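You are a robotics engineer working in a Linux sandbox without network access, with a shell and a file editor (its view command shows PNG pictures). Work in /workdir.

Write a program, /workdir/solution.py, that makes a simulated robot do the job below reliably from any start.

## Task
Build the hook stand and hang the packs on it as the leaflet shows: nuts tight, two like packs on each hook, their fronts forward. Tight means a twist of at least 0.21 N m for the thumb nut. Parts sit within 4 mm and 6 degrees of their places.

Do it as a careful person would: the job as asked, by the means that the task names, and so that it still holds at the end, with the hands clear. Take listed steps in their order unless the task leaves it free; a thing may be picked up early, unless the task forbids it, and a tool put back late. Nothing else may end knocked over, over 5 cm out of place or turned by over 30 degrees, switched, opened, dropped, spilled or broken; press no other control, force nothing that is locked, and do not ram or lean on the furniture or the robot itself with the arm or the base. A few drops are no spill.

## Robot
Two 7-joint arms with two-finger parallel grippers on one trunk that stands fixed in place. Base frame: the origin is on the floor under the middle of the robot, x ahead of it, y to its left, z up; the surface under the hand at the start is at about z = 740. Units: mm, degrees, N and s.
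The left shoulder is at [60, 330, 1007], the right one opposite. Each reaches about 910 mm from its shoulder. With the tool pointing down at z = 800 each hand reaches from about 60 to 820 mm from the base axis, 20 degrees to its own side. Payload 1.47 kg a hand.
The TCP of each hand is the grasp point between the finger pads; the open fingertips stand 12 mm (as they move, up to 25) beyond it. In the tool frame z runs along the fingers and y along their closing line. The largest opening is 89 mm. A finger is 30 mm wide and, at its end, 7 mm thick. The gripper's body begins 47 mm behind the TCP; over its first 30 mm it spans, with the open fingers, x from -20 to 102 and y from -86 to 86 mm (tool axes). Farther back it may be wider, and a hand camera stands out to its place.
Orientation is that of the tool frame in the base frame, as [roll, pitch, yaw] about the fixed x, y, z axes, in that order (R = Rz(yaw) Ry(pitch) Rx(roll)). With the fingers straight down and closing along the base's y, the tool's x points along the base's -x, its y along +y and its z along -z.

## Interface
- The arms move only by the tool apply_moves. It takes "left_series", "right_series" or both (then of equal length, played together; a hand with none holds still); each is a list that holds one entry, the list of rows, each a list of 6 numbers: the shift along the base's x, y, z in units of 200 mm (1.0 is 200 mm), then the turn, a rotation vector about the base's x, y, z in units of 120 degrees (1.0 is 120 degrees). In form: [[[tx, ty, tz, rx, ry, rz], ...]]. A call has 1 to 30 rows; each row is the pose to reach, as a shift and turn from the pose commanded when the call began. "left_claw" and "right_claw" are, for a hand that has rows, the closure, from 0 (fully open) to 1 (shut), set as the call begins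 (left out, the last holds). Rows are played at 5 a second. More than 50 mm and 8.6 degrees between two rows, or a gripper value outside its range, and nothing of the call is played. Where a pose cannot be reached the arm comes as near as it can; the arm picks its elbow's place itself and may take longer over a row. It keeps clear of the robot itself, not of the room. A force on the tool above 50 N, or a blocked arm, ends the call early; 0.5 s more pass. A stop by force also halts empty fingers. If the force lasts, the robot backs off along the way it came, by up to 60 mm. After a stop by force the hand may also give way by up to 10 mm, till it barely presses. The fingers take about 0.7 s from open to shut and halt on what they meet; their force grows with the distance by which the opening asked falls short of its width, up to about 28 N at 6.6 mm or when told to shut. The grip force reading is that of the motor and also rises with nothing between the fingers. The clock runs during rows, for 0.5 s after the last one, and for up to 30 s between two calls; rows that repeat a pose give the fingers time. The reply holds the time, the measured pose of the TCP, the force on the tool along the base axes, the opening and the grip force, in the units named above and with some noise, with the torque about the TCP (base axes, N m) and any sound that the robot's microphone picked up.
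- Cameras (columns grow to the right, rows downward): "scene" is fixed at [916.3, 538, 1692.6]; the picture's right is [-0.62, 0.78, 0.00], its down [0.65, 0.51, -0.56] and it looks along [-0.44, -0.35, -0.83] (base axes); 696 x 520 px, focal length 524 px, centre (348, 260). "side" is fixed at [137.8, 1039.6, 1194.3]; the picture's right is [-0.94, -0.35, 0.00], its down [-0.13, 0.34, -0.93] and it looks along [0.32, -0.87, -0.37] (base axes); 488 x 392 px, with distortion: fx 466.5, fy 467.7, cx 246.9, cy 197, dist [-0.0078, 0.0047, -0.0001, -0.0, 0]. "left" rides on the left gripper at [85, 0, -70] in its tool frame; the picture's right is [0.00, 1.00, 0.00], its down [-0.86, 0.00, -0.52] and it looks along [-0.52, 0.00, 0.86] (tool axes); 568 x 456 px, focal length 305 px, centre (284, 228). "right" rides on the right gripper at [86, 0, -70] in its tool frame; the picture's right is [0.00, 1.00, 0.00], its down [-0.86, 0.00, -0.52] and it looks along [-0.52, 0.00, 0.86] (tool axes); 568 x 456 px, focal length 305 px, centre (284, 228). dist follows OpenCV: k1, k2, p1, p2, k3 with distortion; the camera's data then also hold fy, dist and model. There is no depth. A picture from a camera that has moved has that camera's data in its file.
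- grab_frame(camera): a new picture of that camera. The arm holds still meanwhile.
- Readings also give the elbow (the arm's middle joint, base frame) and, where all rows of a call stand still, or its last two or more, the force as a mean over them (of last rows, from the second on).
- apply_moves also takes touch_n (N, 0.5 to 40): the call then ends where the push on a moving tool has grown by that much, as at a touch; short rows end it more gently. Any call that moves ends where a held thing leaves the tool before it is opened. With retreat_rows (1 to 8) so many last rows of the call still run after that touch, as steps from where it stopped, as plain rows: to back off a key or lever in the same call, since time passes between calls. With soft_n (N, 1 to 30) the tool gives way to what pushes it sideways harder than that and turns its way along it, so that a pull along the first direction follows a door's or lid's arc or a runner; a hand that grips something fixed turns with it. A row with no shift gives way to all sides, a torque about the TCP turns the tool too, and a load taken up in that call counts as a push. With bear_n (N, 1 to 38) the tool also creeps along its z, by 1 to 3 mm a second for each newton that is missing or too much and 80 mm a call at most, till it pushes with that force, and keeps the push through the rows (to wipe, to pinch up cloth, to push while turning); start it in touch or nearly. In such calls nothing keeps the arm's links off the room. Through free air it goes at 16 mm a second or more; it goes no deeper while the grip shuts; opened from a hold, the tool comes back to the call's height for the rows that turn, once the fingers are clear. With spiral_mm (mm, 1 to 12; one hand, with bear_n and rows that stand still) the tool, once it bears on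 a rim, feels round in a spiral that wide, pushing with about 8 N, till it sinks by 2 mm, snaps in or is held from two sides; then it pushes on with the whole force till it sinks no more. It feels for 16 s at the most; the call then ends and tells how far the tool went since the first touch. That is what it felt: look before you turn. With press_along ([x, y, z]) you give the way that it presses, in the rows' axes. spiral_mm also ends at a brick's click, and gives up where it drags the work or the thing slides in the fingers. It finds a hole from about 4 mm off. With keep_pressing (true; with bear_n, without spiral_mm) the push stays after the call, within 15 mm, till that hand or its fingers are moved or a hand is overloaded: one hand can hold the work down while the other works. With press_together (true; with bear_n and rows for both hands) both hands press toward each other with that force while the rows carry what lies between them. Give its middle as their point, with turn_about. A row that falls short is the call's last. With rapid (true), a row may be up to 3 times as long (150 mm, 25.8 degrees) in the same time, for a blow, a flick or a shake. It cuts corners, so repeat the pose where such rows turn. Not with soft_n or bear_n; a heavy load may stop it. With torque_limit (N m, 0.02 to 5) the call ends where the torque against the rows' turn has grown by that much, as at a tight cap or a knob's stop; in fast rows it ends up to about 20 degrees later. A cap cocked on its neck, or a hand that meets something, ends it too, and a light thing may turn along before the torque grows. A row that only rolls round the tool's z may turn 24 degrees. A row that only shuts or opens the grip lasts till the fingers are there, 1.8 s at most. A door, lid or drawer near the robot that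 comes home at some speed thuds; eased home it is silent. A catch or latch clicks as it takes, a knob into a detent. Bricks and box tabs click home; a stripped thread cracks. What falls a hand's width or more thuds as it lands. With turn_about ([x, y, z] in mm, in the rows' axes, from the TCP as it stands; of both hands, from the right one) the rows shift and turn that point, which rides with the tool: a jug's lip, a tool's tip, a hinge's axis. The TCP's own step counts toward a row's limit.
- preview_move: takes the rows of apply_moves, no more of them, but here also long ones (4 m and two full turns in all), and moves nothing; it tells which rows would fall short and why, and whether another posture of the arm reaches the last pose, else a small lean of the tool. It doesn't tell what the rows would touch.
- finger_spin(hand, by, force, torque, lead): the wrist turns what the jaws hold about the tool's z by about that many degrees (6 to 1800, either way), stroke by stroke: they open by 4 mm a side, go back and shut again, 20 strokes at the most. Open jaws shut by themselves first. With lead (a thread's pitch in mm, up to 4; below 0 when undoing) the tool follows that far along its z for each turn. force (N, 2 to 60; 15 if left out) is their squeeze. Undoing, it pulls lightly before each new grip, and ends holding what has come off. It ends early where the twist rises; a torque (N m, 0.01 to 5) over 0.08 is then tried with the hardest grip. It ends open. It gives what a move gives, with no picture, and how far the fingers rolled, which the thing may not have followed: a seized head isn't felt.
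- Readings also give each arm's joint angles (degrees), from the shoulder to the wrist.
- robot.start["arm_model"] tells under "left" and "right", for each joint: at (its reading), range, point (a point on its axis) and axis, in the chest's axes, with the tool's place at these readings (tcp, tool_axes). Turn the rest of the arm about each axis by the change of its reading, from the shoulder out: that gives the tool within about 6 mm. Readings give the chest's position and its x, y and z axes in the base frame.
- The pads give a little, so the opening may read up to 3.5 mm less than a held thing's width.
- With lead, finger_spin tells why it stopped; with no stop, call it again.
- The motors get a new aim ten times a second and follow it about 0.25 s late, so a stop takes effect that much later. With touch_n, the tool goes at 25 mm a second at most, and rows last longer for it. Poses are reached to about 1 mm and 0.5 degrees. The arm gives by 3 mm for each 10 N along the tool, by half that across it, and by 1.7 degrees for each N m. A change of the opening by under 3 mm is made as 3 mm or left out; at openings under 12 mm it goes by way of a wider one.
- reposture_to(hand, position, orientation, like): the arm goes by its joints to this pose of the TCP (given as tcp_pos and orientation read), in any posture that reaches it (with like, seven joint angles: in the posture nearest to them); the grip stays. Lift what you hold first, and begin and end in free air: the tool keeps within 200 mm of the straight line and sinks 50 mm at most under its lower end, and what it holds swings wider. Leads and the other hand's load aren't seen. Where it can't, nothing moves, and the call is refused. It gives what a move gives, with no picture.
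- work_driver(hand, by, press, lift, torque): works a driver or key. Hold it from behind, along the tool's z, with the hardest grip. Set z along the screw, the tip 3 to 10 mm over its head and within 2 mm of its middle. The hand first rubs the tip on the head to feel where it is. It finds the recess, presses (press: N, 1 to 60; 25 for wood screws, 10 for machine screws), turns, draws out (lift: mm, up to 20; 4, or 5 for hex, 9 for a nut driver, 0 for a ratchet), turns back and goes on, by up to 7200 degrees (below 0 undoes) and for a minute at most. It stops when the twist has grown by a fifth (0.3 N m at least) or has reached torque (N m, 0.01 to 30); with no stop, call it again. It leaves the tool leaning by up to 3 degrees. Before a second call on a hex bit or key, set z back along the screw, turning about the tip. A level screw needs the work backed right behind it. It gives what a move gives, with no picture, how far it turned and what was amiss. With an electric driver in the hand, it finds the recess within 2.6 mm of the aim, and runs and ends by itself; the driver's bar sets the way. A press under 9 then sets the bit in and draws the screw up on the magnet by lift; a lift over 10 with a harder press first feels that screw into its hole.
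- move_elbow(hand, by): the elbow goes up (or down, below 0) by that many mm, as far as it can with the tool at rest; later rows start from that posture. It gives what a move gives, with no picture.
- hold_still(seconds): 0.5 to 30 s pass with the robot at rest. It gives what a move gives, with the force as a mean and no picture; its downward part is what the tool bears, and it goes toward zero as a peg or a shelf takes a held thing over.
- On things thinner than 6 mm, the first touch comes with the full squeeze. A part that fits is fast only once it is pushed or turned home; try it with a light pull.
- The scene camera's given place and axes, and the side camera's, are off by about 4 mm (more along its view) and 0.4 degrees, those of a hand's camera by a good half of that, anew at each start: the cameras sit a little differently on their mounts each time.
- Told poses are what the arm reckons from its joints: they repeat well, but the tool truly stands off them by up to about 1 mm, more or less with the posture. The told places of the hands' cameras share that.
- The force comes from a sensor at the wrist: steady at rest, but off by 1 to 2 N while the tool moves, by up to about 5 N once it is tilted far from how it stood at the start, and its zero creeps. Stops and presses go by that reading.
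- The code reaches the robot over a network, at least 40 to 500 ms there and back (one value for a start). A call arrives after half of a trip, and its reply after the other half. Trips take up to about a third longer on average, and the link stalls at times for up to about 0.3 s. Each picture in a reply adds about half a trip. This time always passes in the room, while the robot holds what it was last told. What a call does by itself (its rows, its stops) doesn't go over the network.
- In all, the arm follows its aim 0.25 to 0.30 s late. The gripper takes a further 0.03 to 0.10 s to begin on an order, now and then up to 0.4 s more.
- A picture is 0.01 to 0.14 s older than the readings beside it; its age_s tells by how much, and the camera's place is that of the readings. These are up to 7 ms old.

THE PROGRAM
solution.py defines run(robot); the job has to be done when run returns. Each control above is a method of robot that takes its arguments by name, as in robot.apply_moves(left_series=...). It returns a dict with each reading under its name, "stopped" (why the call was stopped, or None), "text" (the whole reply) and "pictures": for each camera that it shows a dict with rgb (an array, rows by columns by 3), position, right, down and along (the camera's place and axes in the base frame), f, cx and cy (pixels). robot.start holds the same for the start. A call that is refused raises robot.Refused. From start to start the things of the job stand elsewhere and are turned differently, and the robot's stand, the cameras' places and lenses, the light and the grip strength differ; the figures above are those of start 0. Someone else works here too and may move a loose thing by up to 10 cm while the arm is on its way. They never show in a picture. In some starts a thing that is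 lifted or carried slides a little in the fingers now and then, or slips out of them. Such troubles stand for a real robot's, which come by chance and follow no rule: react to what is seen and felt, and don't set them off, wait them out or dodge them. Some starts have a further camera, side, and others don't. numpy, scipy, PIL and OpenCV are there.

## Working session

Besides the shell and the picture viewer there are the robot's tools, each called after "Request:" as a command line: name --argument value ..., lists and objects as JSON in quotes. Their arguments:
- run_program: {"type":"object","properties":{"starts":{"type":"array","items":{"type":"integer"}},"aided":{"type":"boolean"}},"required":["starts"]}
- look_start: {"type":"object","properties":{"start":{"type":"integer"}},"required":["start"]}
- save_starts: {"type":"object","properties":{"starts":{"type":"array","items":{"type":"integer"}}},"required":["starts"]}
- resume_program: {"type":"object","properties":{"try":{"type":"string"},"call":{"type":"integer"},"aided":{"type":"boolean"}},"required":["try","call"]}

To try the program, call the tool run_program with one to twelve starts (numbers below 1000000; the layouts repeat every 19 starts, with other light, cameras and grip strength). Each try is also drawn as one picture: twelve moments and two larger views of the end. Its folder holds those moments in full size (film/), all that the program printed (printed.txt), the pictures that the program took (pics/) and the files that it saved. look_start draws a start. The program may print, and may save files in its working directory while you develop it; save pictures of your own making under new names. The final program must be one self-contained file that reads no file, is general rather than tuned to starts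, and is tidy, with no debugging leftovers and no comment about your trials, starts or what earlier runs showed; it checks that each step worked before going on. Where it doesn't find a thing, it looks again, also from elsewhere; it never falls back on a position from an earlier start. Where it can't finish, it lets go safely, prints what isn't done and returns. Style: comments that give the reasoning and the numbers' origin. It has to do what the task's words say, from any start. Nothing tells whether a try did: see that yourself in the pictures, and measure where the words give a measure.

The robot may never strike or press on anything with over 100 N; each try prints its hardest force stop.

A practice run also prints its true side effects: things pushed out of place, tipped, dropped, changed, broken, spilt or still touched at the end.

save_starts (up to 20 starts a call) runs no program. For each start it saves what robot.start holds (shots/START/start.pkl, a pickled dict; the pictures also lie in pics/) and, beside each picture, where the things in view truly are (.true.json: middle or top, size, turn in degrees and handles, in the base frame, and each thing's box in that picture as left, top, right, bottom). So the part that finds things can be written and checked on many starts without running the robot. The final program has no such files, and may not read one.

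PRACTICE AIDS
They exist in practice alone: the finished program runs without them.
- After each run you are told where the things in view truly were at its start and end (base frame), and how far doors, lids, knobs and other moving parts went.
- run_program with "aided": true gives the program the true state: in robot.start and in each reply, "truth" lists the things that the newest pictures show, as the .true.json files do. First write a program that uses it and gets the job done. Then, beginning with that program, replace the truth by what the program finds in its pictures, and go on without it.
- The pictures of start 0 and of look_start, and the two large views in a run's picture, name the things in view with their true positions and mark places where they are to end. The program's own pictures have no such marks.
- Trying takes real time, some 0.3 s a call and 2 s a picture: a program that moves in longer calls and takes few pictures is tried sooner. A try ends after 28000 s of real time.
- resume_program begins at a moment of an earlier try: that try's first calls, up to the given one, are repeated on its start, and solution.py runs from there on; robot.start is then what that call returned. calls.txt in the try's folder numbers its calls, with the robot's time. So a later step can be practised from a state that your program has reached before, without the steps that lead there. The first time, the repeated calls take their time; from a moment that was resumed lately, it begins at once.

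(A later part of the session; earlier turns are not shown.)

```bash
cd /workdir && wc -l src/*.py && cat src/a_geom.py src/b_parts.py
```

```text
   216 src/a_geom.py
   186 src/b_parts.py
   171 src/c_fit.py
   396 src/d_find.py
   215 src/e_arm.py
   632 src/f_plan.py
   302 src/g_scout.py
   366 src/h_build.py
  2484 total
import itertools

import cv2
import numpy as np
from scipy import ndimage
from scipy.spatial.transform import Rotation

EX, EY, EZ = np.eye(3)


# ---------------------------------------------------------------- poses (4 x 4 matrices, mm, degrees)

def turn(axis, degrees):
    return Rotation.from_rotvec(np.asarray(axis, float) * degrees, degrees=True).as_matrix()


def pose(p=(0, 0, 0), R=None):
    T = np.eye(4)
    T[:3, 3] = p
    if R is not None:
        T[:3, :3] = R
    return T


def flat_pose(x, y, z, yaw):
    return pose((x, y, z), turn(EZ, yaw))


def inv(T):
    return pose(-T[:3, :3].T @ T[:3, 3], T[:3, :3].T)


def carry(T, P):
    """Points of a frame, given in the frame around it."""
    return np.asarray(P, float) @ T[:3, :3].T + T[:3, 3]


def shifted(T, d):
    return pose(T[:3, 3] + d, T[:3, :3])


def turned(T, R, about):
    return pose(about + R @ (T[:3, 3] - about), R @ T[:3, :3])


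def rotvec(R):
    return Rotation.from_matrix(R).as_rotvec(degrees=True)


def from_rotvec(v):
    return Rotation.from_rotvec(v, degrees=True).as_matrix()


def norm(v):
    return np.linalg.norm(v, axis=-1)


def unit(v):
    v = np.asarray(v, float)
    return v / np.maximum(norm(v)[..., None], 1e-9)


def wrap(a, period=360.0):
    return (a + period / 2) % period - period / 2


def heading(v):
    return np.degrees(np.arctan2(v[1], v[0]))


def angle(a, b):
    return np.degrees(np.arccos(np.clip(unit(a) @ unit(b), -1, 1)))


def yaw_of(T):
    return heading(T[:3, 0])


def tilt_of(T):
    return angle(T[:3, 2], EZ)


def apart(A, B):
    """Distance and angle between two poses."""
    return norm(A[:3, 3] - B[:3, 3]), norm(rotvec(A[:3, :3] @ B[:3, :3].T))


def between(A, B, share):
    return pose(A[:3, 3] + share * (B[:3, 3] - A[:3, 3]), from_rotvec(share * rotvec(B[:3, :3] @ A[:3, :3].T)) @ A[:3, :3])


def line(corners, mm, degrees=8.0):
    """Poses in even steps from the first corner (left out) through the others."""
    poses = []
    for A, B in zip(corners, corners[1:]):
        n = int(max(1, *np.ceil(np.array(apart(A, B)) / (mm, degrees))))
        poses += [between(A, B, i / n) for i in range(1, n + 1)]
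    return poses


# ---------------------------------------------------------------- shapes

class Solid:
    """A convex prism: a counter-clockwise outline drawn out from z0 to z1, in the frame T."""

    def __init__(self, outline, z0, z1, T=np.eye(4), smooth=False):
        outline = np.asarray(outline, float)
        n = len(outline)
        side = unit(np.roll(outline, -1, 0) - outline)
        normals = np.vstack([np.c_[side[:, 1], -side[:, 0], np.zeros(n)], -EZ, EZ])
        self.V = carry(T, np.vstack([np.c_[outline, np.full(n, z)] for z in (z0, z1)]))
        self.N = normals @ T[:3, :3].T
        self.D = (self.V @ self.N.T).max(0)
        # An edge is (corner, corner, face, face, only seen as an outline).
        self.edges = []
        for i in range(n):
            j = (i + 1) % n
            self.edges += [(i, j, i, n, False), (n + i, n + j, i, n + 1, False), (j, n + j, i, j, smooth)]

    def distance(self, P):
        """Lower bound of the distance of points from the solid; below 0 inside."""
        return (P @ self.N.T - self.D).max(-1)

    def entry(self, origin, rays, grow=0.0):
        """Where rays enter the solid, in units of their length; inf where they miss."""
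        room = self.D + grow - self.N @ origin
        rate = rays @ self.N.T
        rate = np.where(np.abs(rate) < 1e-9, 1e-9, rate)
        t = room / rate
        near = np.where(rate < 0, t, 0.0).max(-1)
        far = np.where(rate > 0, t, np.inf).min(-1)
        return np.where(near < far, near, np.inf)


def rectangle(x0, x1, y0, y1):
    return [(x0, y0), (x1, y0), (x1, y1), (x0, y1)]


def circle(r, n=16):
    a = np.arange(n) * 2 * np.pi / n
    return np.c_[r * np.cos(a), r * np.sin(a)]


def box(x0, x1, y0, y1, z0, z1):
    return Solid(rectangle(x0, x1, y0, y1), z0, z1)


def rod(a, b, r):
    a, b = np.asarray(a, float), np.asarray(b, float)
    z = unit(b - a)
    x = unit(np.cross(z, np.eye(3)[np.argmin(np.abs(z))]))
    return Solid(circle(r), 0, norm(b - a), pose(a, np.c_[x, np.cross(z, x), z]), smooth=True)


def drawn(outline, T):
    """Edges of an outline that lies in a face (the x-y plane of T): a print or the rim of a hole."""
    P = carry(T, np.c_[np.asarray(outline, float), np.zeros(len(outline))])
    return [(a, b, T[:3, 2], T[:3, 2], False) for a, b in zip(P, np.roll(P, -1, 0))]


class Shape:
    """Solids, with points strung along all edges that a picture may show."""

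    def __init__(self, solids, lines=(), step=2.0, plain=()):
        self.solids = list(solids) + list(plain)
        self.V = np.vstack([s.V for s in self.solids])
        self.low, self.high = self.V.min(0), self.V.max(0)
        self.middle = (self.low + self.high) / 2
        self.radius = norm(self.V - self.middle).max()
        self.N, self.D = np.vstack([s.N for s in self.solids]), np.concatenate([s.D for s in self.solids])
        self.first_faces = np.cumsum([0] + [len(s.D) for s in self.solids[:-1]])
        # For clearances: points on every edge, 4 mm apart at the most.
        self.hull = np.unique(np.vstack([np.linspace(s.V[a], s.V[b], 2 + int(norm(s.V[a] - s.V[b]) / 4))
                                         for s in self.solids for a, b, *_ in s.edges]).round(1), axis=0)
        edges = [(s.V[a], s.V[b], s.N[f], s.N[g], smooth, s) for s in solids for a, b, f, g, smooth in s.edges]
        rows = []
        for a, b, f, g, smooth, own in edges + [edge + (None,) for edge in lines]:
            n = max(1, int(round(norm(b - a) / step)))
            P = a + np.outer((np.arange(n) + 0.5) / n, b - a)
            keep = np.ones(n, bool)
            for other in self.solids if own else ():
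                # Where two solids are joined there is no edge.
                if other is not own:
                    keep &= (other.distance(P + 0.2 * f) > 0.01) & (other.distance(P + 0.2 * g) > 0.01)
            rows += [np.r_[p, unit(b - a), f, g, smooth] for p in P[keep]]
        rows = np.array(rows).reshape(-1, 13)
        self.P, self.T, self.F, self.G = (rows[:, i:i + 3] for i in (0, 3, 6, 9))
        self.smooth = rows[:, 12] > 0

    def distance(self, P):
        return np.maximum.reduceat(P @ self.N.T - self.D, self.first_faces, -1).min(-1)

    def entry(self, T, origin, rays, grow=0.0):
        """As Solid.entry, for the shape standing at T."""
        o, rays = carry(inv(T), origin), rays @ T[:3, :3]
        t = np.full(len(rays), np.inf)
        near = norm(np.cross(self.middle - o, unit(rays))) < self.radius + 2 * max(grow, 0)
        if near.any():
            t[near] = np.min([s.entry(o, rays[near], grow) for s in self.solids], 0)
        return t


def gap(a, A, b, B, enough):
    """The distance between the shapes a and b at the poses A and B, or enough if it is more than that."""
    M = inv(B) @ A
    if norm(carry(M, a.middle) - b.middle) < a.radius + b.radius + enough:
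        for one, other, M in ((a, b, M), (b, a, inv(M))):
            P, near = carry(M, one.hull), max(enough, 0)
            P = P[((P > other.low - near) & (P < other.high + near)).all(1)]
            if len(P):
                enough = min(enough, other.distance(P).min())
    return enough


def lowest(shape, T):
    return (shape.V @ T[2, :3]).min() + T[2, 3]


# ---------------------------------------------------------------- the parts
# Sizes were measured in hand-camera pictures. In each part's frame z is up from its foot and -y is its front.

TABLE = 740.0
PLATE = 6.8                      # top of the base plate, on which the posts stand
SOCKET_X, SOCKET_Y, SOCKET_TOP = 146.0, 45.0, 39.0
POST_SHOULDER, POST_TOP = 127.5, 159.0
BAR_TOP = 20.0
HOOK_X = (-99.0, -33.0, 33.0, 99.0)            # middles between the bar's pairs of ribs
SADDLE_ROOF, SADDLE_TOP = 19.3, 32.0
WIRE = np.array([(0, -11.5, 6.3), (0, -71.0, 8.3), (0, -80.5, 13.5)])    # root, bend and tip
WIRE_R = 2.5
SAG = 3.5                        # degrees by which a loaded hook tips forward, from the saddle's play on the bar
NUT_TOP = 18.0
PACK_BOX, PACK_HOLE, HOLE_R = 70.0, 85.7, 6.0
COLOURS = ('pink', 'yellow', 'blue', 'purple')
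ROWS = (-23.0, -63.0)            # the two rows of packs, from the bar's middle, as the leaflet's view from above has them
BOARD_TOP, HOLDER_X, RAIL_Y, RAIL_TOP = 8.0, 35.0, -135.0, 36.0

FACING_FRONT = np.c_[EX, EZ, -EY]              # a frame whose x-y plane is a front face
LEAFLET = pose(R=turn(EX, 60))                 # the sheet's plane on its easel
LEAFLET_LABEL = rectangle(48, 155, 19, 34)     # the base's label in the view from above, which is drawn to half size
BASE_LABEL = rectangle(-110, 110, -65, -35.2)
PACK_BACK = np.array([(-25.9, 10.9, 0), (25.9, 10.9, 0), (25.9, 10.9, PACK_BOX), (-25.9, 10.9, PACK_BOX)])


def make_base():
    solids = [box(-161.3, 161.3, -69.5, 69.5, 3, PLATE)]
    lines = drawn(BASE_LABEL, pose((0, 0, PLATE)))
    for x in (-SOCKET_X, SOCKET_X):
        solids.append(box(x - 12.5, x + 12.5, SOCKET_Y - 12.5, SOCKET_Y + 12.5, PLATE, SOCKET_TOP))
        lines += drawn(rectangle(-10.4, 10.4, -10.4, 10.4), pose((x, SOCKET_Y, SOCKET_TOP)))
    return Shape(solids, lines, 3.0)


def make_bar():
    solids = [box(-154, 154, -7.9, 7.9, 0, BAR_TOP)]
    lines = []
    for x in (-SOCKET_X, SOCKET_X):
        lines += drawn(rectangle(-3.5, 3.5, -3.5, 3.5), pose((x, 0, BAR_TOP)))
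    for middle, side in itertools.product(HOOK_X, (-14.5, 14.5)):
        x = middle + side
        rib = [(x - 2.9, BAR_TOP), (x + 2.9, BAR_TOP), (x + 1.1, 24.2), (x - 1.1, 24.2)]
        solids.append(Solid(rib, -7.9, 7.9, pose(R=FACING_FRONT)))
    return Shape(solids, lines, 2.5)


def make_saddle():
    return [box(-9.9, 9.9, -11.4, 11.4, SADDLE_ROOF, 31.7),
            box(-9.9, 9.9, -11.4, -8.6, 0, SADDLE_ROOF), box(-9.9, 9.9, 8.6, 11.4, 0, SADDLE_ROOF)]


def make_pack():
    lines = []
    for side in (0, 180):
        lines += drawn(circle(HOLE_R) + (0, PACK_HOLE), pose(R=turn(EZ, side)) @ pose((0, -1, 0), FACING_FRONT))
    return Shape([box(-25.9, 25.9, -10.9, 10.9, 0, PACK_BOX), box(-18.9, 18.9, -1, 1, PACK_BOX, 98.5)], lines)


def make_board():
    """The fixed board on which the posts come, with their two holders, a rail and two pins."""
    solids = [box(-68, 148, -260, 30, 0, BOARD_TOP), box(-58, 138, RAIL_Y - 7.5, RAIL_Y + 7.5, BOARD_TOP, RAIL_TOP)]
    solids += [box(x - 15, x + 15, -15, 15, BOARD_TOP, RAIL_TOP) for x in (-HOLDER_X, HOLDER_X)]
    return Shape(solids, step=4.0, plain=[rod((108, y, BOARD_TOP), (108, y, 18), 2.5) for y in (0, -62)])


def make_easel():
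    body = Solid([(2, 0), (200, 0), (165, 277), (160, 277)], -210, 210, pose(R=np.c_[EY, EZ, EX]))
    lines = sum((drawn(r, LEAFLET) for r in (rectangle(-210, 210, 7, 320), rectangle(22, 181, 17, 85.5), LEAFLET_LABEL)), [])
    return Shape([], lines, 6.0, plain=[body])


BASE, BAR, PACK, BOARD, EASEL = make_base(), make_bar(), make_pack(), make_board(), make_easel()
POST = Shape([box(-8, 8, -8, 8, 0, POST_SHOULDER), rod((0, 0, POST_SHOULDER), (0, 0, POST_TOP), 3)])
SADDLE = Shape(make_saddle(), step=1.5)
# The bright wire mirrors its surroundings, and its edges are only steady from close by.
HOOK = Shape(make_saddle(), step=1.5, plain=[rod(a, b, WIRE_R) for a, b in zip(WIRE, WIRE[1:])])
NEAR_HOOK = Shape(HOOK.solids, step=1.5)
NUT = Shape([rod((0, 0, 5), (0, 0, NUT_TOP), 13.5), rod((0, 0, 0), (0, 0, 5), 9)],
            drawn(circle(3.2, 12), pose((0, 0, NUT_TOP))) + drawn(circle(3.2, 12), pose(R=turn(EX, 180))), 1.5)


def lying(up):
    """The axes of a thing that lies with this one of its own pointing up."""
    return from_rotvec(unit(np.cross(up, EZ) + 1e-6 * EX) * angle(up, EZ))


class Kind:
    """A sort of thing.

    marked: its solids that bear the colour it is sought by; ups: the axes that may point up when it lies at rest;
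    folds: how often its outline repeats round z; alike: how often the part itself does;
    spots: (points, their face's normal, +1 if they have the colour or -1 if not), which tell its sides apart.
    """

    def __init__(self, name, shape, marked, ups, folds=1, alike=1, spots=()):
        self.name, self.shape, self.marked, self.spots = name, shape, marked, spots
        self.loose = len(ups) > 1
        V = np.vstack([s.V for s in marked])
        self.middle = (V.min(0) + V.max(0)) / 2
        self.radius = norm(V - self.middle).max()
        self.rests = [lying(up) for up in ups]
        self.twins = [pose(R=turn(EZ, 360 * i / folds)) for i in range(folds)]
        self.alike = [pose(R=turn(EZ, 360 * i / alike)) for i in range(alike)]

    def resting(self, R, xy, level):
        """The pose with these axes that lies on the level, its middle over xy."""
        return pose(np.r_[xy - (R @ self.middle)[:2], level - self.loose * (self.shape.V @ R[2]).min()], R)

    def differ(self, A, B):
        """How far apart two poses look: mm at the middle, and degrees."""
        return norm(carry(A, self.middle) - carry(B, self.middle)), min(apart(A @ S, B)[1] for S in self.twins)


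# The bar's ribs are white. A pack's front has its full colour round a white disc, and its back is pale.
RIB_SPOTS = [([(x + d, y, z) for x in HOOK_X for d in (-14.5, 14.5)], normal, sign)
             for y, z, normal, sign in ((0, 22, EZ, -1), (0, 0, -EZ, 1), (-8, 8, -EY, 1), (8, 8, EY, 1))]
FACE_SPOTS = [(list(itertools.product((-21, -18, 18, 21), [11 * side], (18, 48, 52, 55))), side * EY, -side) for side in (-1, 1)]
POST_SPOTS = [([8 * n + z * EZ for z in (30, 65, 100)], n, 1) for n in (EX, EY, -EX, -EY)]
KINDS = {k.name: k for k in (
    Kind('base', BASE, [Solid(BASE_LABEL, PLATE - 0.5, PLATE)], [EZ]),
    Kind('board', BOARD, BOARD.solids[:4], [EZ]),
    Kind('easel', EASEL, [Solid(LEAFLET_LABEL, -0.5, 0, LEAFLET)], [EZ]),
    Kind('post', POST, POST.solids[:1], [EZ, EX], 4, 4, POST_SPOTS),
    Kind('bar', BAR, BAR.solids[:1], [EZ, -EZ, EY], 2, 2, RIB_SPOTS),
    Kind('nut', NUT, NUT.solids, [EZ, -EZ, EX], 12, 12),
    Kind('hook', HOOK, HOOK.solids[:3], [EZ, -EZ, EX, -EY], 2),
    Kind('pack', PACK, PACK.solids, [EZ, EY, -EY, EX, -EX], 2, 1, FACE_SPOTS))}
STOCK = {('board', 'wood'): 1, ('base', 'green'): 1, ('bar', 'green'): 1, ('easel', 'green'): 1,
         **{('pack', colour): 2 for colour in COLOURS}, ('hook', 'dark'): 4, ('nut', 'dark'): 2, ('post', 'grey'): 2}


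class Thing:
    def __init__(self, kind, colour, T):
        self.kind, self.shape, self.colour, self.T = kind, kind.shape, colour, T
        self.slot = None         # the slot that it is in, well seated or not
        self.placed = False      # whether it has been seen to sit as it should
        self.seen_by = None      # the arm that has measured it; the two arms reckon about 1.5 mm apart

    def __str__(self):
        return f'{self.colour} pack' if self.shape is PACK else self.kind.name

    @property
    def middle(self):
        return carry(self.T, self.kind.middle)


# ---------------------------------------------------------------- the hand (tool frame)

OPEN = 89.0
DOWN = np.diag([-1.0, 1.0, -1.0])
# The hand camera's nominal place; the columns are the picture's right, down and along.
MOUNT = pose((85.6, 0, -70), np.c_[EY, unit((-0.856, 0, -0.517)), unit((-0.517, 0, 0.856))])
# The open fingers' outline as their own camera sees it: each pad's end and far edge, and the finger's back.
PAD_EDGES = [np.linspace(a, b, 8) * (1, side, 1) for side in (1, -1) for a, b in (
    ((-11, 44.4, 10.5), (11, 44.4, 10.5)), ((-14.2, 44.4, 7), (-14.2, 44.4, -18)), ((15, 52, 9), (15, 52, 0)))]
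PAD_POINTS, PAD_TANGENTS = np.vstack(PAD_EDGES), np.vstack([unit(np.gradient(P, axis=0)) for P in PAD_EDGES])
HANDS = {}


def fingertip(opening):
    """How far the fingertips stand beyond the TCP: they swing on 55 mm links, from 12 mm (open) to 25."""
    return np.sqrt(55.0 ** 2 - (35.5 - (OPEN - opening) / 2) ** 2) - 30.0


def hand_shape(opening):
    """Fingers, links, body, camera and wrist, as measured with the other hand's camera."""
    w = int(round(opening))
    if w not in HANDS:
        tip, y = fingertip(w), w / 2
        knuckle = (np.interp(w, (0, 18, 56, 89), (52, 60, 76, 87)), np.interp(w, (0, 18, 56, 89), (-40, -43, -55, -68)))
        link = [(y + 1, tip - 43), (min(y, 30), -60), (50, -86), (knuckle[0], knuckle[1] - 6), knuckle, (y + 13, tip - 42)]
        link = cv2.convexHull(np.float32(link))[:, 0]
        solids = []
        for side in (0, 180):
            T = pose(R=turn(EZ, side))
            solids += [Solid(rectangle(-15, 15, y, y + 7), tip - 43, tip, T),
                       Solid(rectangle(-15, 15, y + 7, y + 13), tip - 43, tip - 13, T),
                       Solid(link, -14, 14, T @ pose(R=np.c_[EY, EZ, EX]))]
        solids += [Solid([(-38, -150), (38, -150), (27, -47), (-27, -47)], -53, 53, pose(R=FACING_FRONT)),
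                   box(-57, -30, -27, 27, -120, -80), Solid(circle(52, 8), -260, -150),
                   Solid([(35, -130), (103, -88), (103, -54), (72, -54), (35, -115)], -16, 16, pose(R=FACING_FRONT))]
        HANDS[w] = Shape(solids, step=4.0), Shape(solids[:7], step=50.0)
    return HANDS[w]
```

```bash
cd /workdir && cat src/c_fit.py
```

```text
# ---------------------------------------------------------------- pictures, and fitting shapes to their edges

class Camera:
    """What has been learnt about one hand's camera: its place on the hand and its colour cast."""

    def __init__(self):
        self.mount, self.table = MOUNT, None


class View:
    """One picture of a hand camera."""

    def __init__(self, camera, picture, tcp, opening):
        self.camera, self.rgb, self.opening = camera, picture['rgb'], opening
        self.f = picture['f']
        self.c = np.array([picture['cx'], picture['cy']]) - 0.5
        self.size = np.array(self.rgb.shape[1::-1])
        if 'dist' in picture:
            K = np.array([[self.f, 0, self.c[0]], [0, picture['fy'], self.c[1]], [0, 0, 1]])
            square = np.array([[self.f, 0, self.c[0]], [0, self.f, self.c[1]], [0, 0, 1]])
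            self.rgb = cv2.undistort(self.rgb, K, np.asarray(picture['dist'], float), None, square)
        # The place is taken from the TCP, so that what is seen and where the hand goes share one error.
        axes = Rotation.from_matrix(np.c_[picture['right'], picture['down'], picture['along']]).as_matrix()
        self.tool = pose(tcp, axes @ MOUNT[:3, :3].T)
        self.hand = hand_shape(opening)[1]
        # The root evens out the grain between dark and bright places. Whole numbers, in 64ths, take less memory.
        self.image = np.uint16(64 * cv2.GaussianBlur(16 * np.sqrt(self.rgb.astype(np.float32) + 4), (0, 0), 0.6))
        self.fingers, self.colour, self.map = None, None, None

    @property
    def T(self):
        return self.tool @ self.camera.mount

    @property
    def origin(self):
        return self.T[:3, 3]

    def project(self, P):
        q = carry(inv(self.T), P)
        return self.c + self.f * q[..., :2] / np.maximum(q[..., 2:], 1.0)

    def rays(self, uv):
        uv = np.asarray(uv, float)
        return np.concatenate([(uv - self.c) / self.f, np.ones_like(uv[..., :1])], -1) @ self.T[:3, :3].T

    def shades(self, uv):
        return sample(self.image, uv) / np.float32(64)

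    def on_level(self, uv, z):
        d = self.rays(uv)
        return self.origin + d * (z - self.origin[2]) / np.minimum(d[..., 2:], -1e-3)

    def sees(self, P, others=(), border=5):
        """Which points lie in the picture, and behind neither the fingers nor the other things."""
        uv = self.project(P)
        ok = ((uv > border) & (uv < self.size - border)).all(1)
        i = np.flatnonzero(ok)
        for shape, T, grow in [(self.hand, self.tool, 1.5)] + [(s, T, 1.0) for s, T in others]:
            hidden = shape.entry(T, self.origin, P[i] - self.origin, grow) < 1
            ok[i[hidden]] = False
            i = i[~hidden]
        return ok

    def edge_points(self, shape, T, others=()):
        """Indices of the shape's edge points that this picture shows."""
        d = unit(carry(inv(T), self.origin) - shape.P)
        a, b = (d * shape.F).sum(1), (d * shape.G).sum(1)
        i = np.flatnonzero(np.where(shape.smooth, a * b < 0, np.maximum(a, b) > 0.05))
        P = carry(T, shape.P[i])
        ok = self.sees(P, others)
        return i[ok][shape.entry(T, self.origin, P[ok] - self.origin, -0.15) >= 1]

    def find_edges(self, P, tangents, reach):
        """For each point: the normal, the offset (px) of the nearest strong edge along it, and a weight."""
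        uv = self.project(P)
        t = unit(self.project(P + 0.1 * tangents) - uv)
        n = np.c_[-t[:, 1], t[:, 0]]
        s = np.arange(-reach - 1.5, reach + 1.6, 0.5)
        across = uv[:, None] + s[:, None] * n[:, None]
        profile = sum(self.shades(across + k * t[:, None]) for k in (-1.2, 0, 1.2)) / 3
        slope, s = norm(profile[:, 2:] - profile[:, :-2]), s[1:-1]
        inner = slope[:, 1:-1]
        peaks = inner * (inner >= slope[:, :-2]) * (inner > slope[:, 2:]) * np.exp(-(s[1:-1] / reach) ** 2)
        j, k = peaks.argmax(1) + 1, np.arange(len(P))
        a, b, c = slope[k, j - 1], slope[k, j], slope[k, j + 1]
        # The grain makes slopes of about 3; a plain edge has more than 13.
        weight = np.clip((b - 3) / 10, 0, 1) * (peaks.max(1) > 0)
        offset = s[j] + 0.25 * (a - c) / np.minimum(a - 2 * b + c, -1e-6)
        return n, np.where(weight > 0, offset, 0), weight

    def edge_terms(self, shape, T, others, reach):
        i = self.edge_points(shape, T, others)
        return self.terms(shape.P[i], shape.T[i], T, reach)

    def terms(self, P, tangents, T, reach):
        """Edge points of the frame T, how their offsets change as they move (px/mm), the offsets and the weights."""
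        if len(P) < 4:
            return np.zeros((0, 3)), np.zeros((0, 3)), np.zeros(0), np.zeros(0)
        P = carry(T, P)
        n, offset, weight = self.find_edges(P, tangents @ T[:3, :3].T, reach)
        q = carry(inv(self.T), P)
        rate = np.c_[n, -(n * q[:, :2]).sum(1) / q[:, 2]] * self.f / q[:, 2:]
        return P, rate @ self.T[:3, :3].T, offset, weight


def sample(image, uv):
    uv = np.asarray(uv, np.float32)
    return cv2.remap(image, uv[..., 0], uv[..., 1], cv2.INTER_LINEAR, borderMode=cv2.BORDER_REPLICATE)


def jacobian(P, rate, frame):
    """Change of the edge offsets with shifts (mm) and turns (degrees) along the axes of a frame."""
    R = frame[:3, :3]
    return np.c_[rate @ R, np.radians(np.cross(P - frame[:3, 3], rate) @ R)]


def robust_step(J, offset, weight, scale, stiffness, gone):
    """Least squares that discounts stray edges, with a spring back to where the fit began."""
    x = np.zeros(J.shape[1])
    for k in (3.0, 2.0, 1.0, 1.0, 1.0):
        w = weight / (1 + ((offset - J @ x) / (k * scale)) ** 2)
        x = np.linalg.solve(J.T @ (J * w[:, None]) + np.diag(stiffness), J.T @ (w * offset) - stiffness * gone)
    return x


def moved(T, frame, x):
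    R = frame[:3, :3]
    return shifted(turned(T, from_rotvec(R @ x[3:]), frame[:3, 3]), R @ x[:3])


# How far a fit is expected to shift (mm) and turn (degrees) along each axis.
ON_TABLE = (10, 10, 0.01, 0.01, 0.01, 15)
ANY_WAY = (10, 10, 5, 10, 10, 15)
IN_FINGERS = (0.3, 0.4, 2, 0.4, 4, 0.6)
COARSE, FINE = (10, 7, 5, 3, 2, 2), (4, 3, 2, 1.5)


def fit(shape, T, views, freedom=ON_TABLE, others=(), reaches=FINE, axes=np.eye(3)):
    """Moves a shape till its edges lie on those in the pictures. Gives the pose and the share of edges found."""
    # Neighbouring edge points do not err independently, hence the firm spring.
    stiffness = 10 / np.asarray(freedom, float) ** 2
    gone, share = np.zeros(6), 0.0
    for reach in reaches:
        P, rate, offset, weight = map(np.concatenate, zip(*[v.edge_terms(shape, T, others, reach) for v in views]))
        if len(P) < 10:
            return T, 0.0
        frame = pose(carry(T, shape.middle), axes)
        J = jacobian(P, rate, frame)
        x = robust_step(J, offset, weight, reach / 4, stiffness, gone)
        T, gone = moved(T, frame, x), gone + x
        # Edges are found to 0.8 px, and the shapes are true to 0.4 mm.
        share = np.mean(np.minimum(2 * weight, 1) * (np.abs(offset - J @ x) < np.maximum(0.8, 0.4 * norm(rate))))
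    return T, share


def calibrate(camera, views, T):
    """Finds the camera's true place on the hand, and the base's pose, from views of the base between the open fingers."""
    stiffness = 1 / np.array([20, 20, 0.02, 0.01, 0.01, 10, 4, 4, 8, 0.5, 0.5, 0.5]) ** 2
    gone = np.zeros(12)
    for reach in (14, 10, 8, 6, 4, 3, 2, 2, 1.5):
        frame = pose(T[:3, 3])
        terms = [(v, 1, *v.edge_terms(BASE, T, (), reach)) for v in views]
        terms += [(v, 0, *v.terms(PAD_POINTS, PAD_TANGENTS, v.tool, reach)) for v in views]
        J = np.vstack([np.c_[of_base * jacobian(P, rate, frame), -jacobian(P, rate, v.T)] for v, of_base, P, rate, _, _ in terms])
        offset, weight = (np.concatenate([t[k] for t in terms]) for k in (4, 5))
        x = robust_step(J, offset, weight, reach / 4, stiffness * (30 if reach > 6 else 3), gone)
        T, gone = moved(T, frame, x[:6]), gone + x
        camera.mount = camera.mount @ pose(x[6:9], from_rotvec(x[9:]))
    return T, np.mean((np.minimum(2 * weight, 1) * (np.abs(offset - J @ x) < 0.8))[J[:, :6].any(1)])
```

```bash
cd /workdir && cat src/d_find.py
```

```text
# ---------------------------------------------------------------- finding things by their colour and outline
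# Colours are logarithms of red and blue over green, less those of the table, which takes out the light and the cast.

HUES = {'pink': (37, 17), 'purple': (71, 17), 'blue': (120, 25), 'yellow': (-81, 16), 'green': (-118, 21)}
GRID = 3.0
GRID_X, GRID_Y = np.arange(150, 1100, GRID), np.arange(-800, 800, GRID)


def ramp(x, low, high):
    return np.clip((x - low) / (high - low), 0, 1)


def log_colours(view):
    return np.log(cv2.GaussianBlur(view.rgb.astype(np.float32), (0, 0), 0.9) + 3)


def table_colour(views):
    """The table's is the commonest colour in the pictures."""
    c = np.vstack([log_colours(v)[::6, ::6][~covered(v)[::6, ::6]] for v in views])
    tint = c[:, ::2] - c[:, 1:2]
    counts, r, b = np.histogram2d(*tint.T, bins=80, range=((-0.4, 0.4), (-0.6, 0.2)))
    i, j = np.unravel_index(ndimage.gaussian_filter(counts, 1.5).argmax(), counts.shape)
    return np.median(c[norm(tint - (r[i], b[j])) < 0.04], 0)


def covered(view, bodies=None):
    """The pixels that these bodies take up (by default the fingers)."""
    if bodies is None:
        if view.fingers is None:
            view.fingers = covered(view, [(view.hand, view.tool)])
        return view.fingers
    uv = np.stack(np.meshgrid(*[np.arange(1.5, n, 4) for n in view.size]), -1)
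    rays, hit = view.rays(uv.reshape(-1, 2)), np.zeros(uv.shape[:2], np.uint8)
    for shape, T in bodies:
        hit |= np.isfinite(shape.entry(T, view.origin, rays, 3.0)).reshape(hit.shape)
    return cv2.resize(hit, tuple(view.size), interpolation=cv2.INTER_NEAREST) > 0


def colour_map(view, colour):
    """For each pixel, from 0 to 1, how well it has the colour. The view keeps the last such map."""
    if colour != view.colour:
        c = log_colours(view) - view.camera.table
        red, blue, bright = c[..., 0] - c[..., 1], c[..., 2] - c[..., 1], c.mean(-1)
        depth, hue = np.hypot(red, blue), np.degrees(np.arctan2(blue, red))
        if colour in HUES:
            m = ramp(depth, 0.24, 0.4) * ramp(HUES[colour][1] - np.abs(hue - HUES[colour][0]), -2, 2)
        elif colour == 'wood':
            m = ramp(red, 0.06, 0.11) * ramp(blue, 0.1, 0.04) * ramp(blue / np.maximum(red, 0.01), -3.2, -2.4)
        elif colour == 'table':
            m = ramp(depth, 0.1, 0.06) * ramp(bright, -0.9, -0.7)
        elif colour == 'grey':
            m = ramp(depth, 0.45, 0.35) * ramp(bright, -1.0, -0.8)
        else:
            # Dark parts are darker than their surroundings and, unlike shadows, bluer.
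            around = cv2.resize(bright, None, fx=0.125, fy=0.125, interpolation=cv2.INTER_AREA)
            around = cv2.morphologyEx(np.clip(around, -0.6, 0.1), cv2.MORPH_CLOSE, np.ones((15, 15)))
            darkness = cv2.resize(around, tuple(view.size)) - bright + 1.5 * np.minimum(blue, 0.25)
            m = ramp(darkness, 0.6, 0.9) * ramp(depth, 0.5, 0.38)
        if colour not in ('table', 'dark', 'grey'):
            # Labels and print are holes in the colour.
            m = np.maximum(m, ndimage.binary_fill_holes(m > 0.5) & (m <= 0.5))
        view.colour, view.map = colour, np.uint8(255 * m)
    return view.map / np.float32(255)


def silhouette(view, solids):
    """The pixels that these (solid, pose) pairs take up, with 2 mm to spare."""
    mask = np.zeros(view.size[::-1], np.uint8)
    for solid, T in solids:
        V = carry(T, solid.V + 2 * unit(solid.V - solid.V.mean(0)))
        if carry(inv(view.T), V)[:, 2].min() > 20:
            cv2.fillConvexPoly(mask, cv2.convexHull(np.int32(view.project(V).round())), 1)
    return mask > 0


def evidence(view, colour, known, table=None):
    """+1 where a pixel has the colour and -1 where not; 0 where a known thing explains it or may be in the way."""
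    e = 2 * colour_map(view, colour) - 1
    if table and colour in ('yellow', 'dark'):
        # The floor is yellowish and the room is dark, so these colours only count against the table's top.
        rows, columns = np.nonzero(e > 0)
        e[rows, columns] *= table.distance(view.on_level(np.c_[columns, rows], TABLE)) < -4
    e[covered(view) | covered(view, [(t.shape, t.T) for t in known if t.shape is EASEL])] = 0
    e[silhouette(view, [(s, t.T) for t in known if t.colour == colour for s in t.kind.marked])] = 0
    # Any thing has dark places, so there the dark colour tells nothing either way.
    e[silhouette(view, [(s, t.T) for t in known if t.kind.loose for s in t.shape.solids]) & ((e < 0) | (colour == 'dark'))] = 0
    return e


def votes(views, maps, z):
    """For a grid of points at one height: the mean evidence of the pictures that see them."""
    total, seen = np.zeros((2, len(GRID_X), len(GRID_Y)), np.float32)
    for view, e in zip(views, maps):
        K = np.array([[view.f, 0, view.c[0]], [0, view.f, view.c[1]], [0, 0, 1]])
        H = K @ inv(view.T)[:3] @ np.array([[0, GRID, GRID_X[0]], [GRID, 0, GRID_Y[0]], [0, 0, z], [0, 0, 1]])
        ahead = H[2, 0] * np.arange(len(GRID_Y)) + H[2, 1] * np.arange(len(GRID_X))[:, None] + H[2, 2] > 30
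        e = cv2.warpPerspective(e, H, total.shape[::-1], flags=cv2.INTER_LINEAR | cv2.WARP_INVERSE_MAP) * ahead
        total, seen = total + e, seen + (e != 0)
    return np.where(seen >= min(2, len(views)), total / np.maximum(seen, 1), -1)


def table_outline(views):
    """The table's top, as the smallest rectangle round the large patches of its colour."""
    top = votes(views, [evidence(v, 'table', []) for v in views], TABLE) > 0
    labels, _ = ndimage.label(cv2.morphologyEx(np.uint8(top), cv2.MORPH_OPEN, np.ones((15, 15))))
    i, j = np.nonzero((labels > 0) & (np.bincount(labels.ravel())[labels] * GRID ** 2 > 150 ** 2))
    corners = cv2.boxPoints(cv2.minAreaRect(np.float32(np.c_[GRID_X[i], GRID_Y[j]])))
    return Solid(cv2.convexHull(corners)[:, 0], -1e4, 1e4)


def patches(views, maps, heights):
    """Middles of the places that have the colour from most sides, the largest first."""
    level = np.max([votes(views, maps, TABLE + z) for z in heights], 0)
    # Widening the patches bridges the bar's ribs.
    labels, _ = ndimage.label(ndimage.binary_dilation(level > 0.25))
    found = []
    for k, window in enumerate(ndimage.find_objects(labels), 1):
        weight = np.maximum(level[window], 0) ** 2 * (labels[window] == k)
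        corner = np.array([GRID_X[window[0].start], GRID_Y[window[1].start]])
        found.append((weight.sum() * GRID ** 2, corner + GRID * np.array(ndimage.center_of_mass(weight))))
    return sorted(found, key=lambda f: -f[0])


def best_views(views, point, radius, bodies, count):
    """Indices of a few pictures that show the place well and from different sides."""
    P = point + 0.6 * radius * np.array([(0, 0, 0), (1, 0, 0), (-1, 0, 0), (0, 1, 0), (0, -1, 0)]) + 5 * EZ
    worth = np.array([v.sees(P, bodies).mean() ** 2 / norm(v.origin - point) for v in views])
    ways, chosen = unit([v.origin - point for v in views]), []
    while len(chosen) < count and worth.max() > 1e-4:
        chosen.append(worth.argmax())
        worth = worth * (0.4 + 0.6 * ramp(norm(ways - ways[chosen[-1]]), 0, 0.7))
        worth[chosen] = 0
    return chosen


class Cutout:
    """The evidence round one point, at a size that suits a kind of thing."""

    def __init__(self, view, e, kind, point, reach):
        self.view, self.kind = view, kind
        self.mm = max(1.3, kind.radius / 45)
        self.zoom = norm(point - view.origin) / view.f / self.mm
        self.centre = view.project(point)
        self.half, self.room = int(1.4 * kind.radius / self.mm), int(1.8 * reach / self.mm)
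        size = 2 * (self.half + self.room) + 1
        self.e = cv2.warpAffine(e, np.c_[self.zoom * np.eye(2), size // 2 - self.zoom * self.centre], (size, size))
        self.rate = (view.project(point + np.eye(3)) - self.centre) * self.zoom

    def outline(self, T, half):
        image = np.zeros((2 * half + 1,) * 2, np.float32)
        layers = [(solid.V, 1) for solid in self.kind.marked]
        if self.kind.shape is PACK and carry(inv(T), self.view.origin)[1] > 11:
            layers.append((PACK_BACK, 0))
        for V, shade in layers:
            uv = (self.view.project(carry(T, V)) - self.centre) * self.zoom + half
            cv2.fillConvexPoly(image, cv2.convexHull(np.int32(uv * 16)), shade, cv2.LINE_8, 4)
        return image

    def gains(self, T, shifts):
        """The evidence (in square mm) inside the thing's outline, for each of these shifts from T."""
        sums = cv2.matchTemplate(self.e, self.outline(T, self.half), cv2.TM_CCORR)
        return sample(sums, (shifts @ self.rate + self.room)[None])[0] * self.mm ** 2

    def overlap(self, T):
        """What the thing's outline and the colour next to it have in common, and what they cover together."""
        inside = self.outline(T, self.half + self.room)
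        near = cv2.dilate(inside, np.ones((9, 9)))
        has, told = np.maximum(self.e, 0), np.abs(self.e)
        return np.array([(inside * has).sum(), (inside * told + (near - inside) * has).sum()])


def wire_seen(T, views, others=()):
    """The share of a hook's wire that shows as a line in the pictures."""
    P = carry(T, np.linspace(WIRE[0] + (0, -6, 0), WIRE[1], 20))
    seen = [0.0] * 6
    for view in views:
        Q = P[view.sees(P, list(others) + [(SADDLE, T)])]
        if len(Q):
            across = unit(np.cross(Q - view.origin, T[:3, 1]))
            c = view.shades(view.project(Q[:, None] + np.linspace(-5.5, 5.5, 12)[:, None] * across[:, None]))
            # A line stands out from both its sides; the edge of another thing does from one only.
            seen += list(ramp(np.minimum(*[norm(c[:, 3:-3] - c[:, [k]]) for k in (0, -1)]).max(1), 8, 22))
    return np.mean(seen)


def marks_seen(kind, T, colour, views, others=()):
    """From -1 to 1, how well the spots that tell a thing's sides apart agree with the pictures."""
    total, count = 0.0, 0.1
    for (points, normal, sign), view in itertools.product(kind.spots, views):
        P = carry(T, points)
        facing = unit(view.origin - P.mean(0)) @ T[:3, :3] @ normal
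        P = P[view.sees(P, others)]
        if facing > 0.15 and len(P):
            total += sign * facing * (2 * sample(colour_map(view, colour), view.project(P)[None]) - 1).sum()
            count += facing * len(P)
    return total / count


def likely(kind, T, colour, views, others):
    """From 0 to 1: do the details fit this pose, and is there room for the thing?"""
    V = carry(T, kind.shape.V)
    depth = max([TABLE - V[:, 2].min()] + [-shape.distance(carry(inv(S), V)).min() for shape, S in others if shape is not EASEL])
    detail = wire_seen(T, views, others) if kind.shape is HOOK else marks_seen(kind, T, colour, views, others) if kind.spots else 1
    return (0.6 + 0.4 * detail) * (1 - 0.5 * ramp(depth, 3, 8))


def orientations(kind, anyhow):
    step = np.clip(600 / kind.radius, 4, 15) if kind.loose else 3.0
    for R in kind.rests:
        span = 360 / len(kind.alike) if abs(R[2, 2]) > 0.9 else 360
        yield from (turn(EZ, a) @ R for a in np.arange(0, span, step))
    if anyhow:
        yield from Rotation.random(anyhow, random_state=1).as_matrix()


def level_under(point, known):
    """The height of the table, the board or the base plate at a place."""
    for thing in known:
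        if thing.shape in (BOARD, BASE):
            plate = thing.shape.solids[0]
            if plate.distance(np.r_[carry(inv(thing.T), point)[:2], plate.V[:, 2].mean()]) < 0:
                return TABLE + plate.V[:, 2].max()
    return TABLE


def settle(kind, T, views, known, reaches=FINE):
    """Fits a loose thing. It is taken to lie flat on what is under it unless the pictures clearly say otherwise."""
    others = [(t.shape, t.T) for t in known]
    if not kind.loose:
        return fit(kind.shape, T, views, ON_TABLE, others, reaches)
    T, share = fit(kind.shape, T, views, ANY_WAY, others, reaches)
    up = max((R @ S[:3, :3] for R in kind.rests for S in kind.twins), key=lambda R: R[2] @ T[2, :3])[2]
    R = from_rotvec(unit(np.cross(T[:3, :3] @ up, EZ)) * angle(T[:3, :3] @ up, EZ)) @ T[:3, :3]
    middle = carry(T, kind.middle)
    flat = kind.resting(R, middle[:2], level_under(middle, known))
    if kind.differ(T, flat)[0] < 4 and kind.differ(T, flat)[1] < 8:
        flat, flat_share = fit(kind.shape, flat, views, ON_TABLE, others, FINE[1:])
        if flat_share > share - 0.05:
            return flat, flat_share
    return T, share


def floor_of(kind, T):
    """How far over the table a thing is to be sought again; 0 for one on the ground."""
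    height = lowest(kind.shape, T) - TABLE
    return height if height > 29 else 0


def match(kind, colour, xy, views, maps, known, floor=0, anyhow=0, seeds=()):
    """The pose near xy that best explains the pictures, and how well it does (0 to 1)."""
    others = [(t.shape, t.T) for t in known]
    level = TABLE + floor if floor else level_under(np.r_[xy, 0], known)
    point = np.r_[xy, level + min(kind.middle[2], 30)]
    chosen = best_views(views, point, kind.radius, others, 5)
    if not chosen:
        return None, 0.0
    reach = np.clip(0.7 * kind.radius, 20, 60)
    views, cutouts = [views[i] for i in chosen], [Cutout(views[i], maps[i], kind, point, reach + 15) for i in chosen]
    across = np.linspace(-reach, reach, 21)
    lifts = np.arange(-24 if floor else TABLE - level, 29, 4.0) if kind.loose else [0.0]
    shifts = np.array(list(itertools.product(across, across, lifts)))
    ranked = []
    for R in orientations(kind, anyhow):
        T = kind.resting(R, xy, level)
        centred = point - carry(T, kind.middle)
        # A picture in which something unknown hides the thing must not outvote the others.
        gains = sum(np.maximum(g, 0.2 * g) for g in (c.gains(shifted(T, centred), shifts - centred) for c in cutouts))
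        ranked.append((gains.max(), shifted(T, shifts[gains.argmax()])))
    ranked.sort(key=lambda r: -r[0])
    tried = []
    for gain, T in ranked:
        if len(tried) >= 8 + anyhow // 40 or gain < max((0.7 if len(tried) > 1 else 0.3) * ranked[0][0], 1.0):
            break
        if all(kind.differ(T, S)[1] >= 25 for S in tried):
            tried.append(T)
    best = None, 0.0
    for T in list(seeds) + tried:
        T, share = settle(kind, T, views, known, COARSE[1:])
        turns = [T @ S for S in kind.twins[:len(kind.twins) // len(kind.alike)]]
        detail, T = max(((likely(kind, S, colour, views, others), S) for S in turns), key=lambda d: d[0])
        common, both = sum(c.overlap(T) for c in cutouts)
        quality = share * detail * common / max(both, 1)
        if quality > best[1]:
            best = T, quality
    return best


# The heights over the table at which to sift for each kind, and the least area (square mm) that counts.
SIFT = {'board': ([8], 10000), 'base': ([7], 1000), 'easel': ([20, 26], 100), 'bar': ([8, 16, 24], 500),
        'hook': ([12, 22, 42], 60), 'nut': ([12, 22, 42], 60), 'pack': ([12, 24, 45, 66], 100)}
ON_STAND = 135.0                 # height of the bar and the wires over the table


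def find(names, colour, views, world, where, floor=0, anyhow=0, seeds=()):
    """Things of these kinds and this colour that are not yet known, as (quality, thing).

    They are sought at the seeds and at points that pass where(); anyhow is the number of odd leans to try.
    """
    (heights, least), known = SIFT[names[0]], world.known()
    maps = [evidence(v, colour, known, world.table) for v in views]
    places = [(xy, floor, anyhow, []) for area, xy in patches(views, maps, np.add(heights, floor))
              if area > least and where(np.r_[xy, TABLE + 10])]
    found = []
    for xy, *how in [(T[:2, 3], floor_of(KINDS[names[0]], T), 0, [T]) for T in seeds] + places[:12]:
        tries = [(KINDS[name], *match(KINDS[name], colour, xy, views, maps, known, *how)) for name in names]
        kind, T, quality = max(tries, key=lambda t: t[2])
        if T is not None:
            found.append((quality, Thing(kind, colour, T)))
    return sorted(found, key=lambda f: -f[0])


# A post is as grey as the base and takes on the colours round it, so it is sought by its long edges.

def long_edges(view, known, table):
    """Straight edges over the table that belong to no known thing, as the rays through their two ends."""
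    flat = [t for t in known if t.shape in (BASE, BOARD)]
    taken = np.uint8(covered(view) | covered(view, [(t.shape, t.T) for t in known if t not in flat]))
    for t in flat:
        for uv in view.project(carry(t.T, t.shape.P[view.edge_points(t.shape, t.T)])):
            cv2.circle(taken, np.int32(uv.round()), 3, 1, -1)
    found = cv2.createLineSegmentDetector(quant=1.2).detect(np.uint8(view.image.mean(-1) / 66))[0]
    ends = np.reshape([] if found is None else found, (-1, 2, 2))
    ends = ends[(norm(ends[:, 0] - ends[:, 1]) > 25) & (table.distance(view.on_level(ends, TABLE)).min(1) < -10)]
    return view.rays(np.reshape([e for e in ends if sample(taken, np.linspace(*e, 10)[None]).mean() < 0.4], (-1, 2, 2)))


def shared_edges(views, known, table):
    """The middles and directions of the edges that two pictures share, the longest first."""
    found = []
    for (a, A), (b, B) in itertools.combinations([(v.origin, long_edges(v, known, table)) for v in views], 2):
        # An edge spans a plane with its camera. The rays through its ends meet the other edge's plane in two points.
        m, n = (unit(np.cross(rays[:, 0], rays[:, 1])) for rays in (A, B))
        i, j = np.nonzero(np.abs(m @ n.T) < 0.985)
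        P = np.concatenate([o + rays * ((normal @ (other - o))[:, None, None] / (rays @ normal[..., None] + 1e-9))
                            for o, rays, other, normal in ((a, A[i], b, n[j]), (b, B[j], a, m[i]))], 1)
        d = unit(np.cross(m[i], n[j]))
        s = np.sort((P @ d[..., None]).reshape(-1, 2, 2))
        common, whole = s[..., 1].min(1) - s[..., 0].max(1), np.ptp(s, (1, 2))
        ok = (common > 20) & (whole < POST_TOP) & (np.abs(P[..., 2] - TABLE - 80).max(1) < 90) & (table.distance(P).max(1) < 30)
        found += zip(common[ok] ** 2 / whole[ok], P[ok].mean(1), d[ok])
    edges = []
    for _, p, d in sorted(found, key=lambda f: -f[0]):
        if all(norm(np.cross(p - q, e)) > 4 or abs(d @ e) < 0.99 for q, e in edges):
            edges.append((p, d))
    return edges


def post_quality(T, share, views, known):
    """A post is grey, and it rests on something. Only when it is upright can it be in a holder or a socket."""
    others, upright = [(t.shape, t.T) for t in known], tilt_of(T) < 5
    room = min([lowest(POST, T) - (level_under(T[:3, 3], known) if upright else TABLE)]
               + [gap(POST, T, shape, S, 12) for shape, S in others if not (upright and shape in (BASE, BOARD))])
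    # A picture of a whole post has some 250 edge points; a few of them fit anywhere.
    seen = ramp(sum(len(v.edge_points(POST, T, others)) for v in views), 100, 350)
    return share * seen * (0.35 + 0.2 * marks_seen(KINDS['post'], T, 'grey', views, others)) * (1 - 0.5 * ramp(abs(room), 3, 8))


def match_post(guesses, views, known):
    """The best pose for a post from these guesses, and its quality. Its long edges also fit when it is shifted or reversed."""
    kind, others = KINDS['post'], [(t.shape, t.T) for t in known]
    views = [views[i] for i in best_views(views, carry(guesses[0], kind.middle), kind.radius, others, 4)]
    fits = [fit(POST, T, views, ANY_WAY, others, COARSE[2:5]) for T in guesses if views]
    T, share = max(fits, key=lambda f: f[1], default=(guesses[0], 0))
    if share < 0.25:
        return T, 0.0
    shifts = [T @ pose((kind.middle[2] + z) * EZ, turn(EX, a)) @ pose(-kind.middle) for z in range(-50, 51, 5) for a in (0, 180)]
    shifts.sort(key=lambda S: -post_quality(*fit(POST, S, views, ANY_WAY, others, (3,)), views, known))
    fits = [settle(kind, S, views, known) for S in shifts[:4]]
    return max(((T, post_quality(T, share, views, known)) for T, share in fits), key=lambda f: f[1])


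def best_post(edges, views, known):
    """The post that best explains one of the longest edges, as (quality, thing)."""
    found = [(np.eye(4), 0.0)]
    for p, d in edges[:12]:
        x = unit(np.cross(d, EZ) + 1e-6 * EX)
        # The edge may be any of the four, and the post rolled in any way.
        frames = [pose(p, np.c_[x, np.cross(d, x), d] @ turn(EZ, a)) for a in range(0, 360, 45)]
        found.append(match_post([T @ pose((8, 8, -POST_SHOULDER / 2)) for T in frames], views, known))
    T, quality = max(found, key=lambda f: f[1])
    # The best of so many tries is flattered by chance.
    return 0.8 * quality, Thing(KINDS['post'], 'grey', T)


def find_posts(views, world, seeds, *without):
    """Posts as (quality, thing), as long as more are asked for: those at the seeds, one in the open, one against the easel."""
    for T, quality in sorted((match_post([T], views, world.known(*without)) for T in seeds), key=lambda f: -f[1]):
        yield quality, Thing(KINDS['post'], 'grey', T)
    known = world.known(*without)
    yield best_post(shared_edges(views, known, world.table), views, known)
    for easel in (t for t in known if t.shape is EASEL):
        # The leaflet's print has edges too, but they lie in its face.
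        edges = shared_edges(views, world.known(easel, *without), world.table)
        yield best_post([(p, d) for p, d in edges if 6 < EASEL.distance(carry(inv(easel.T), p)) < 80], views, known)
```

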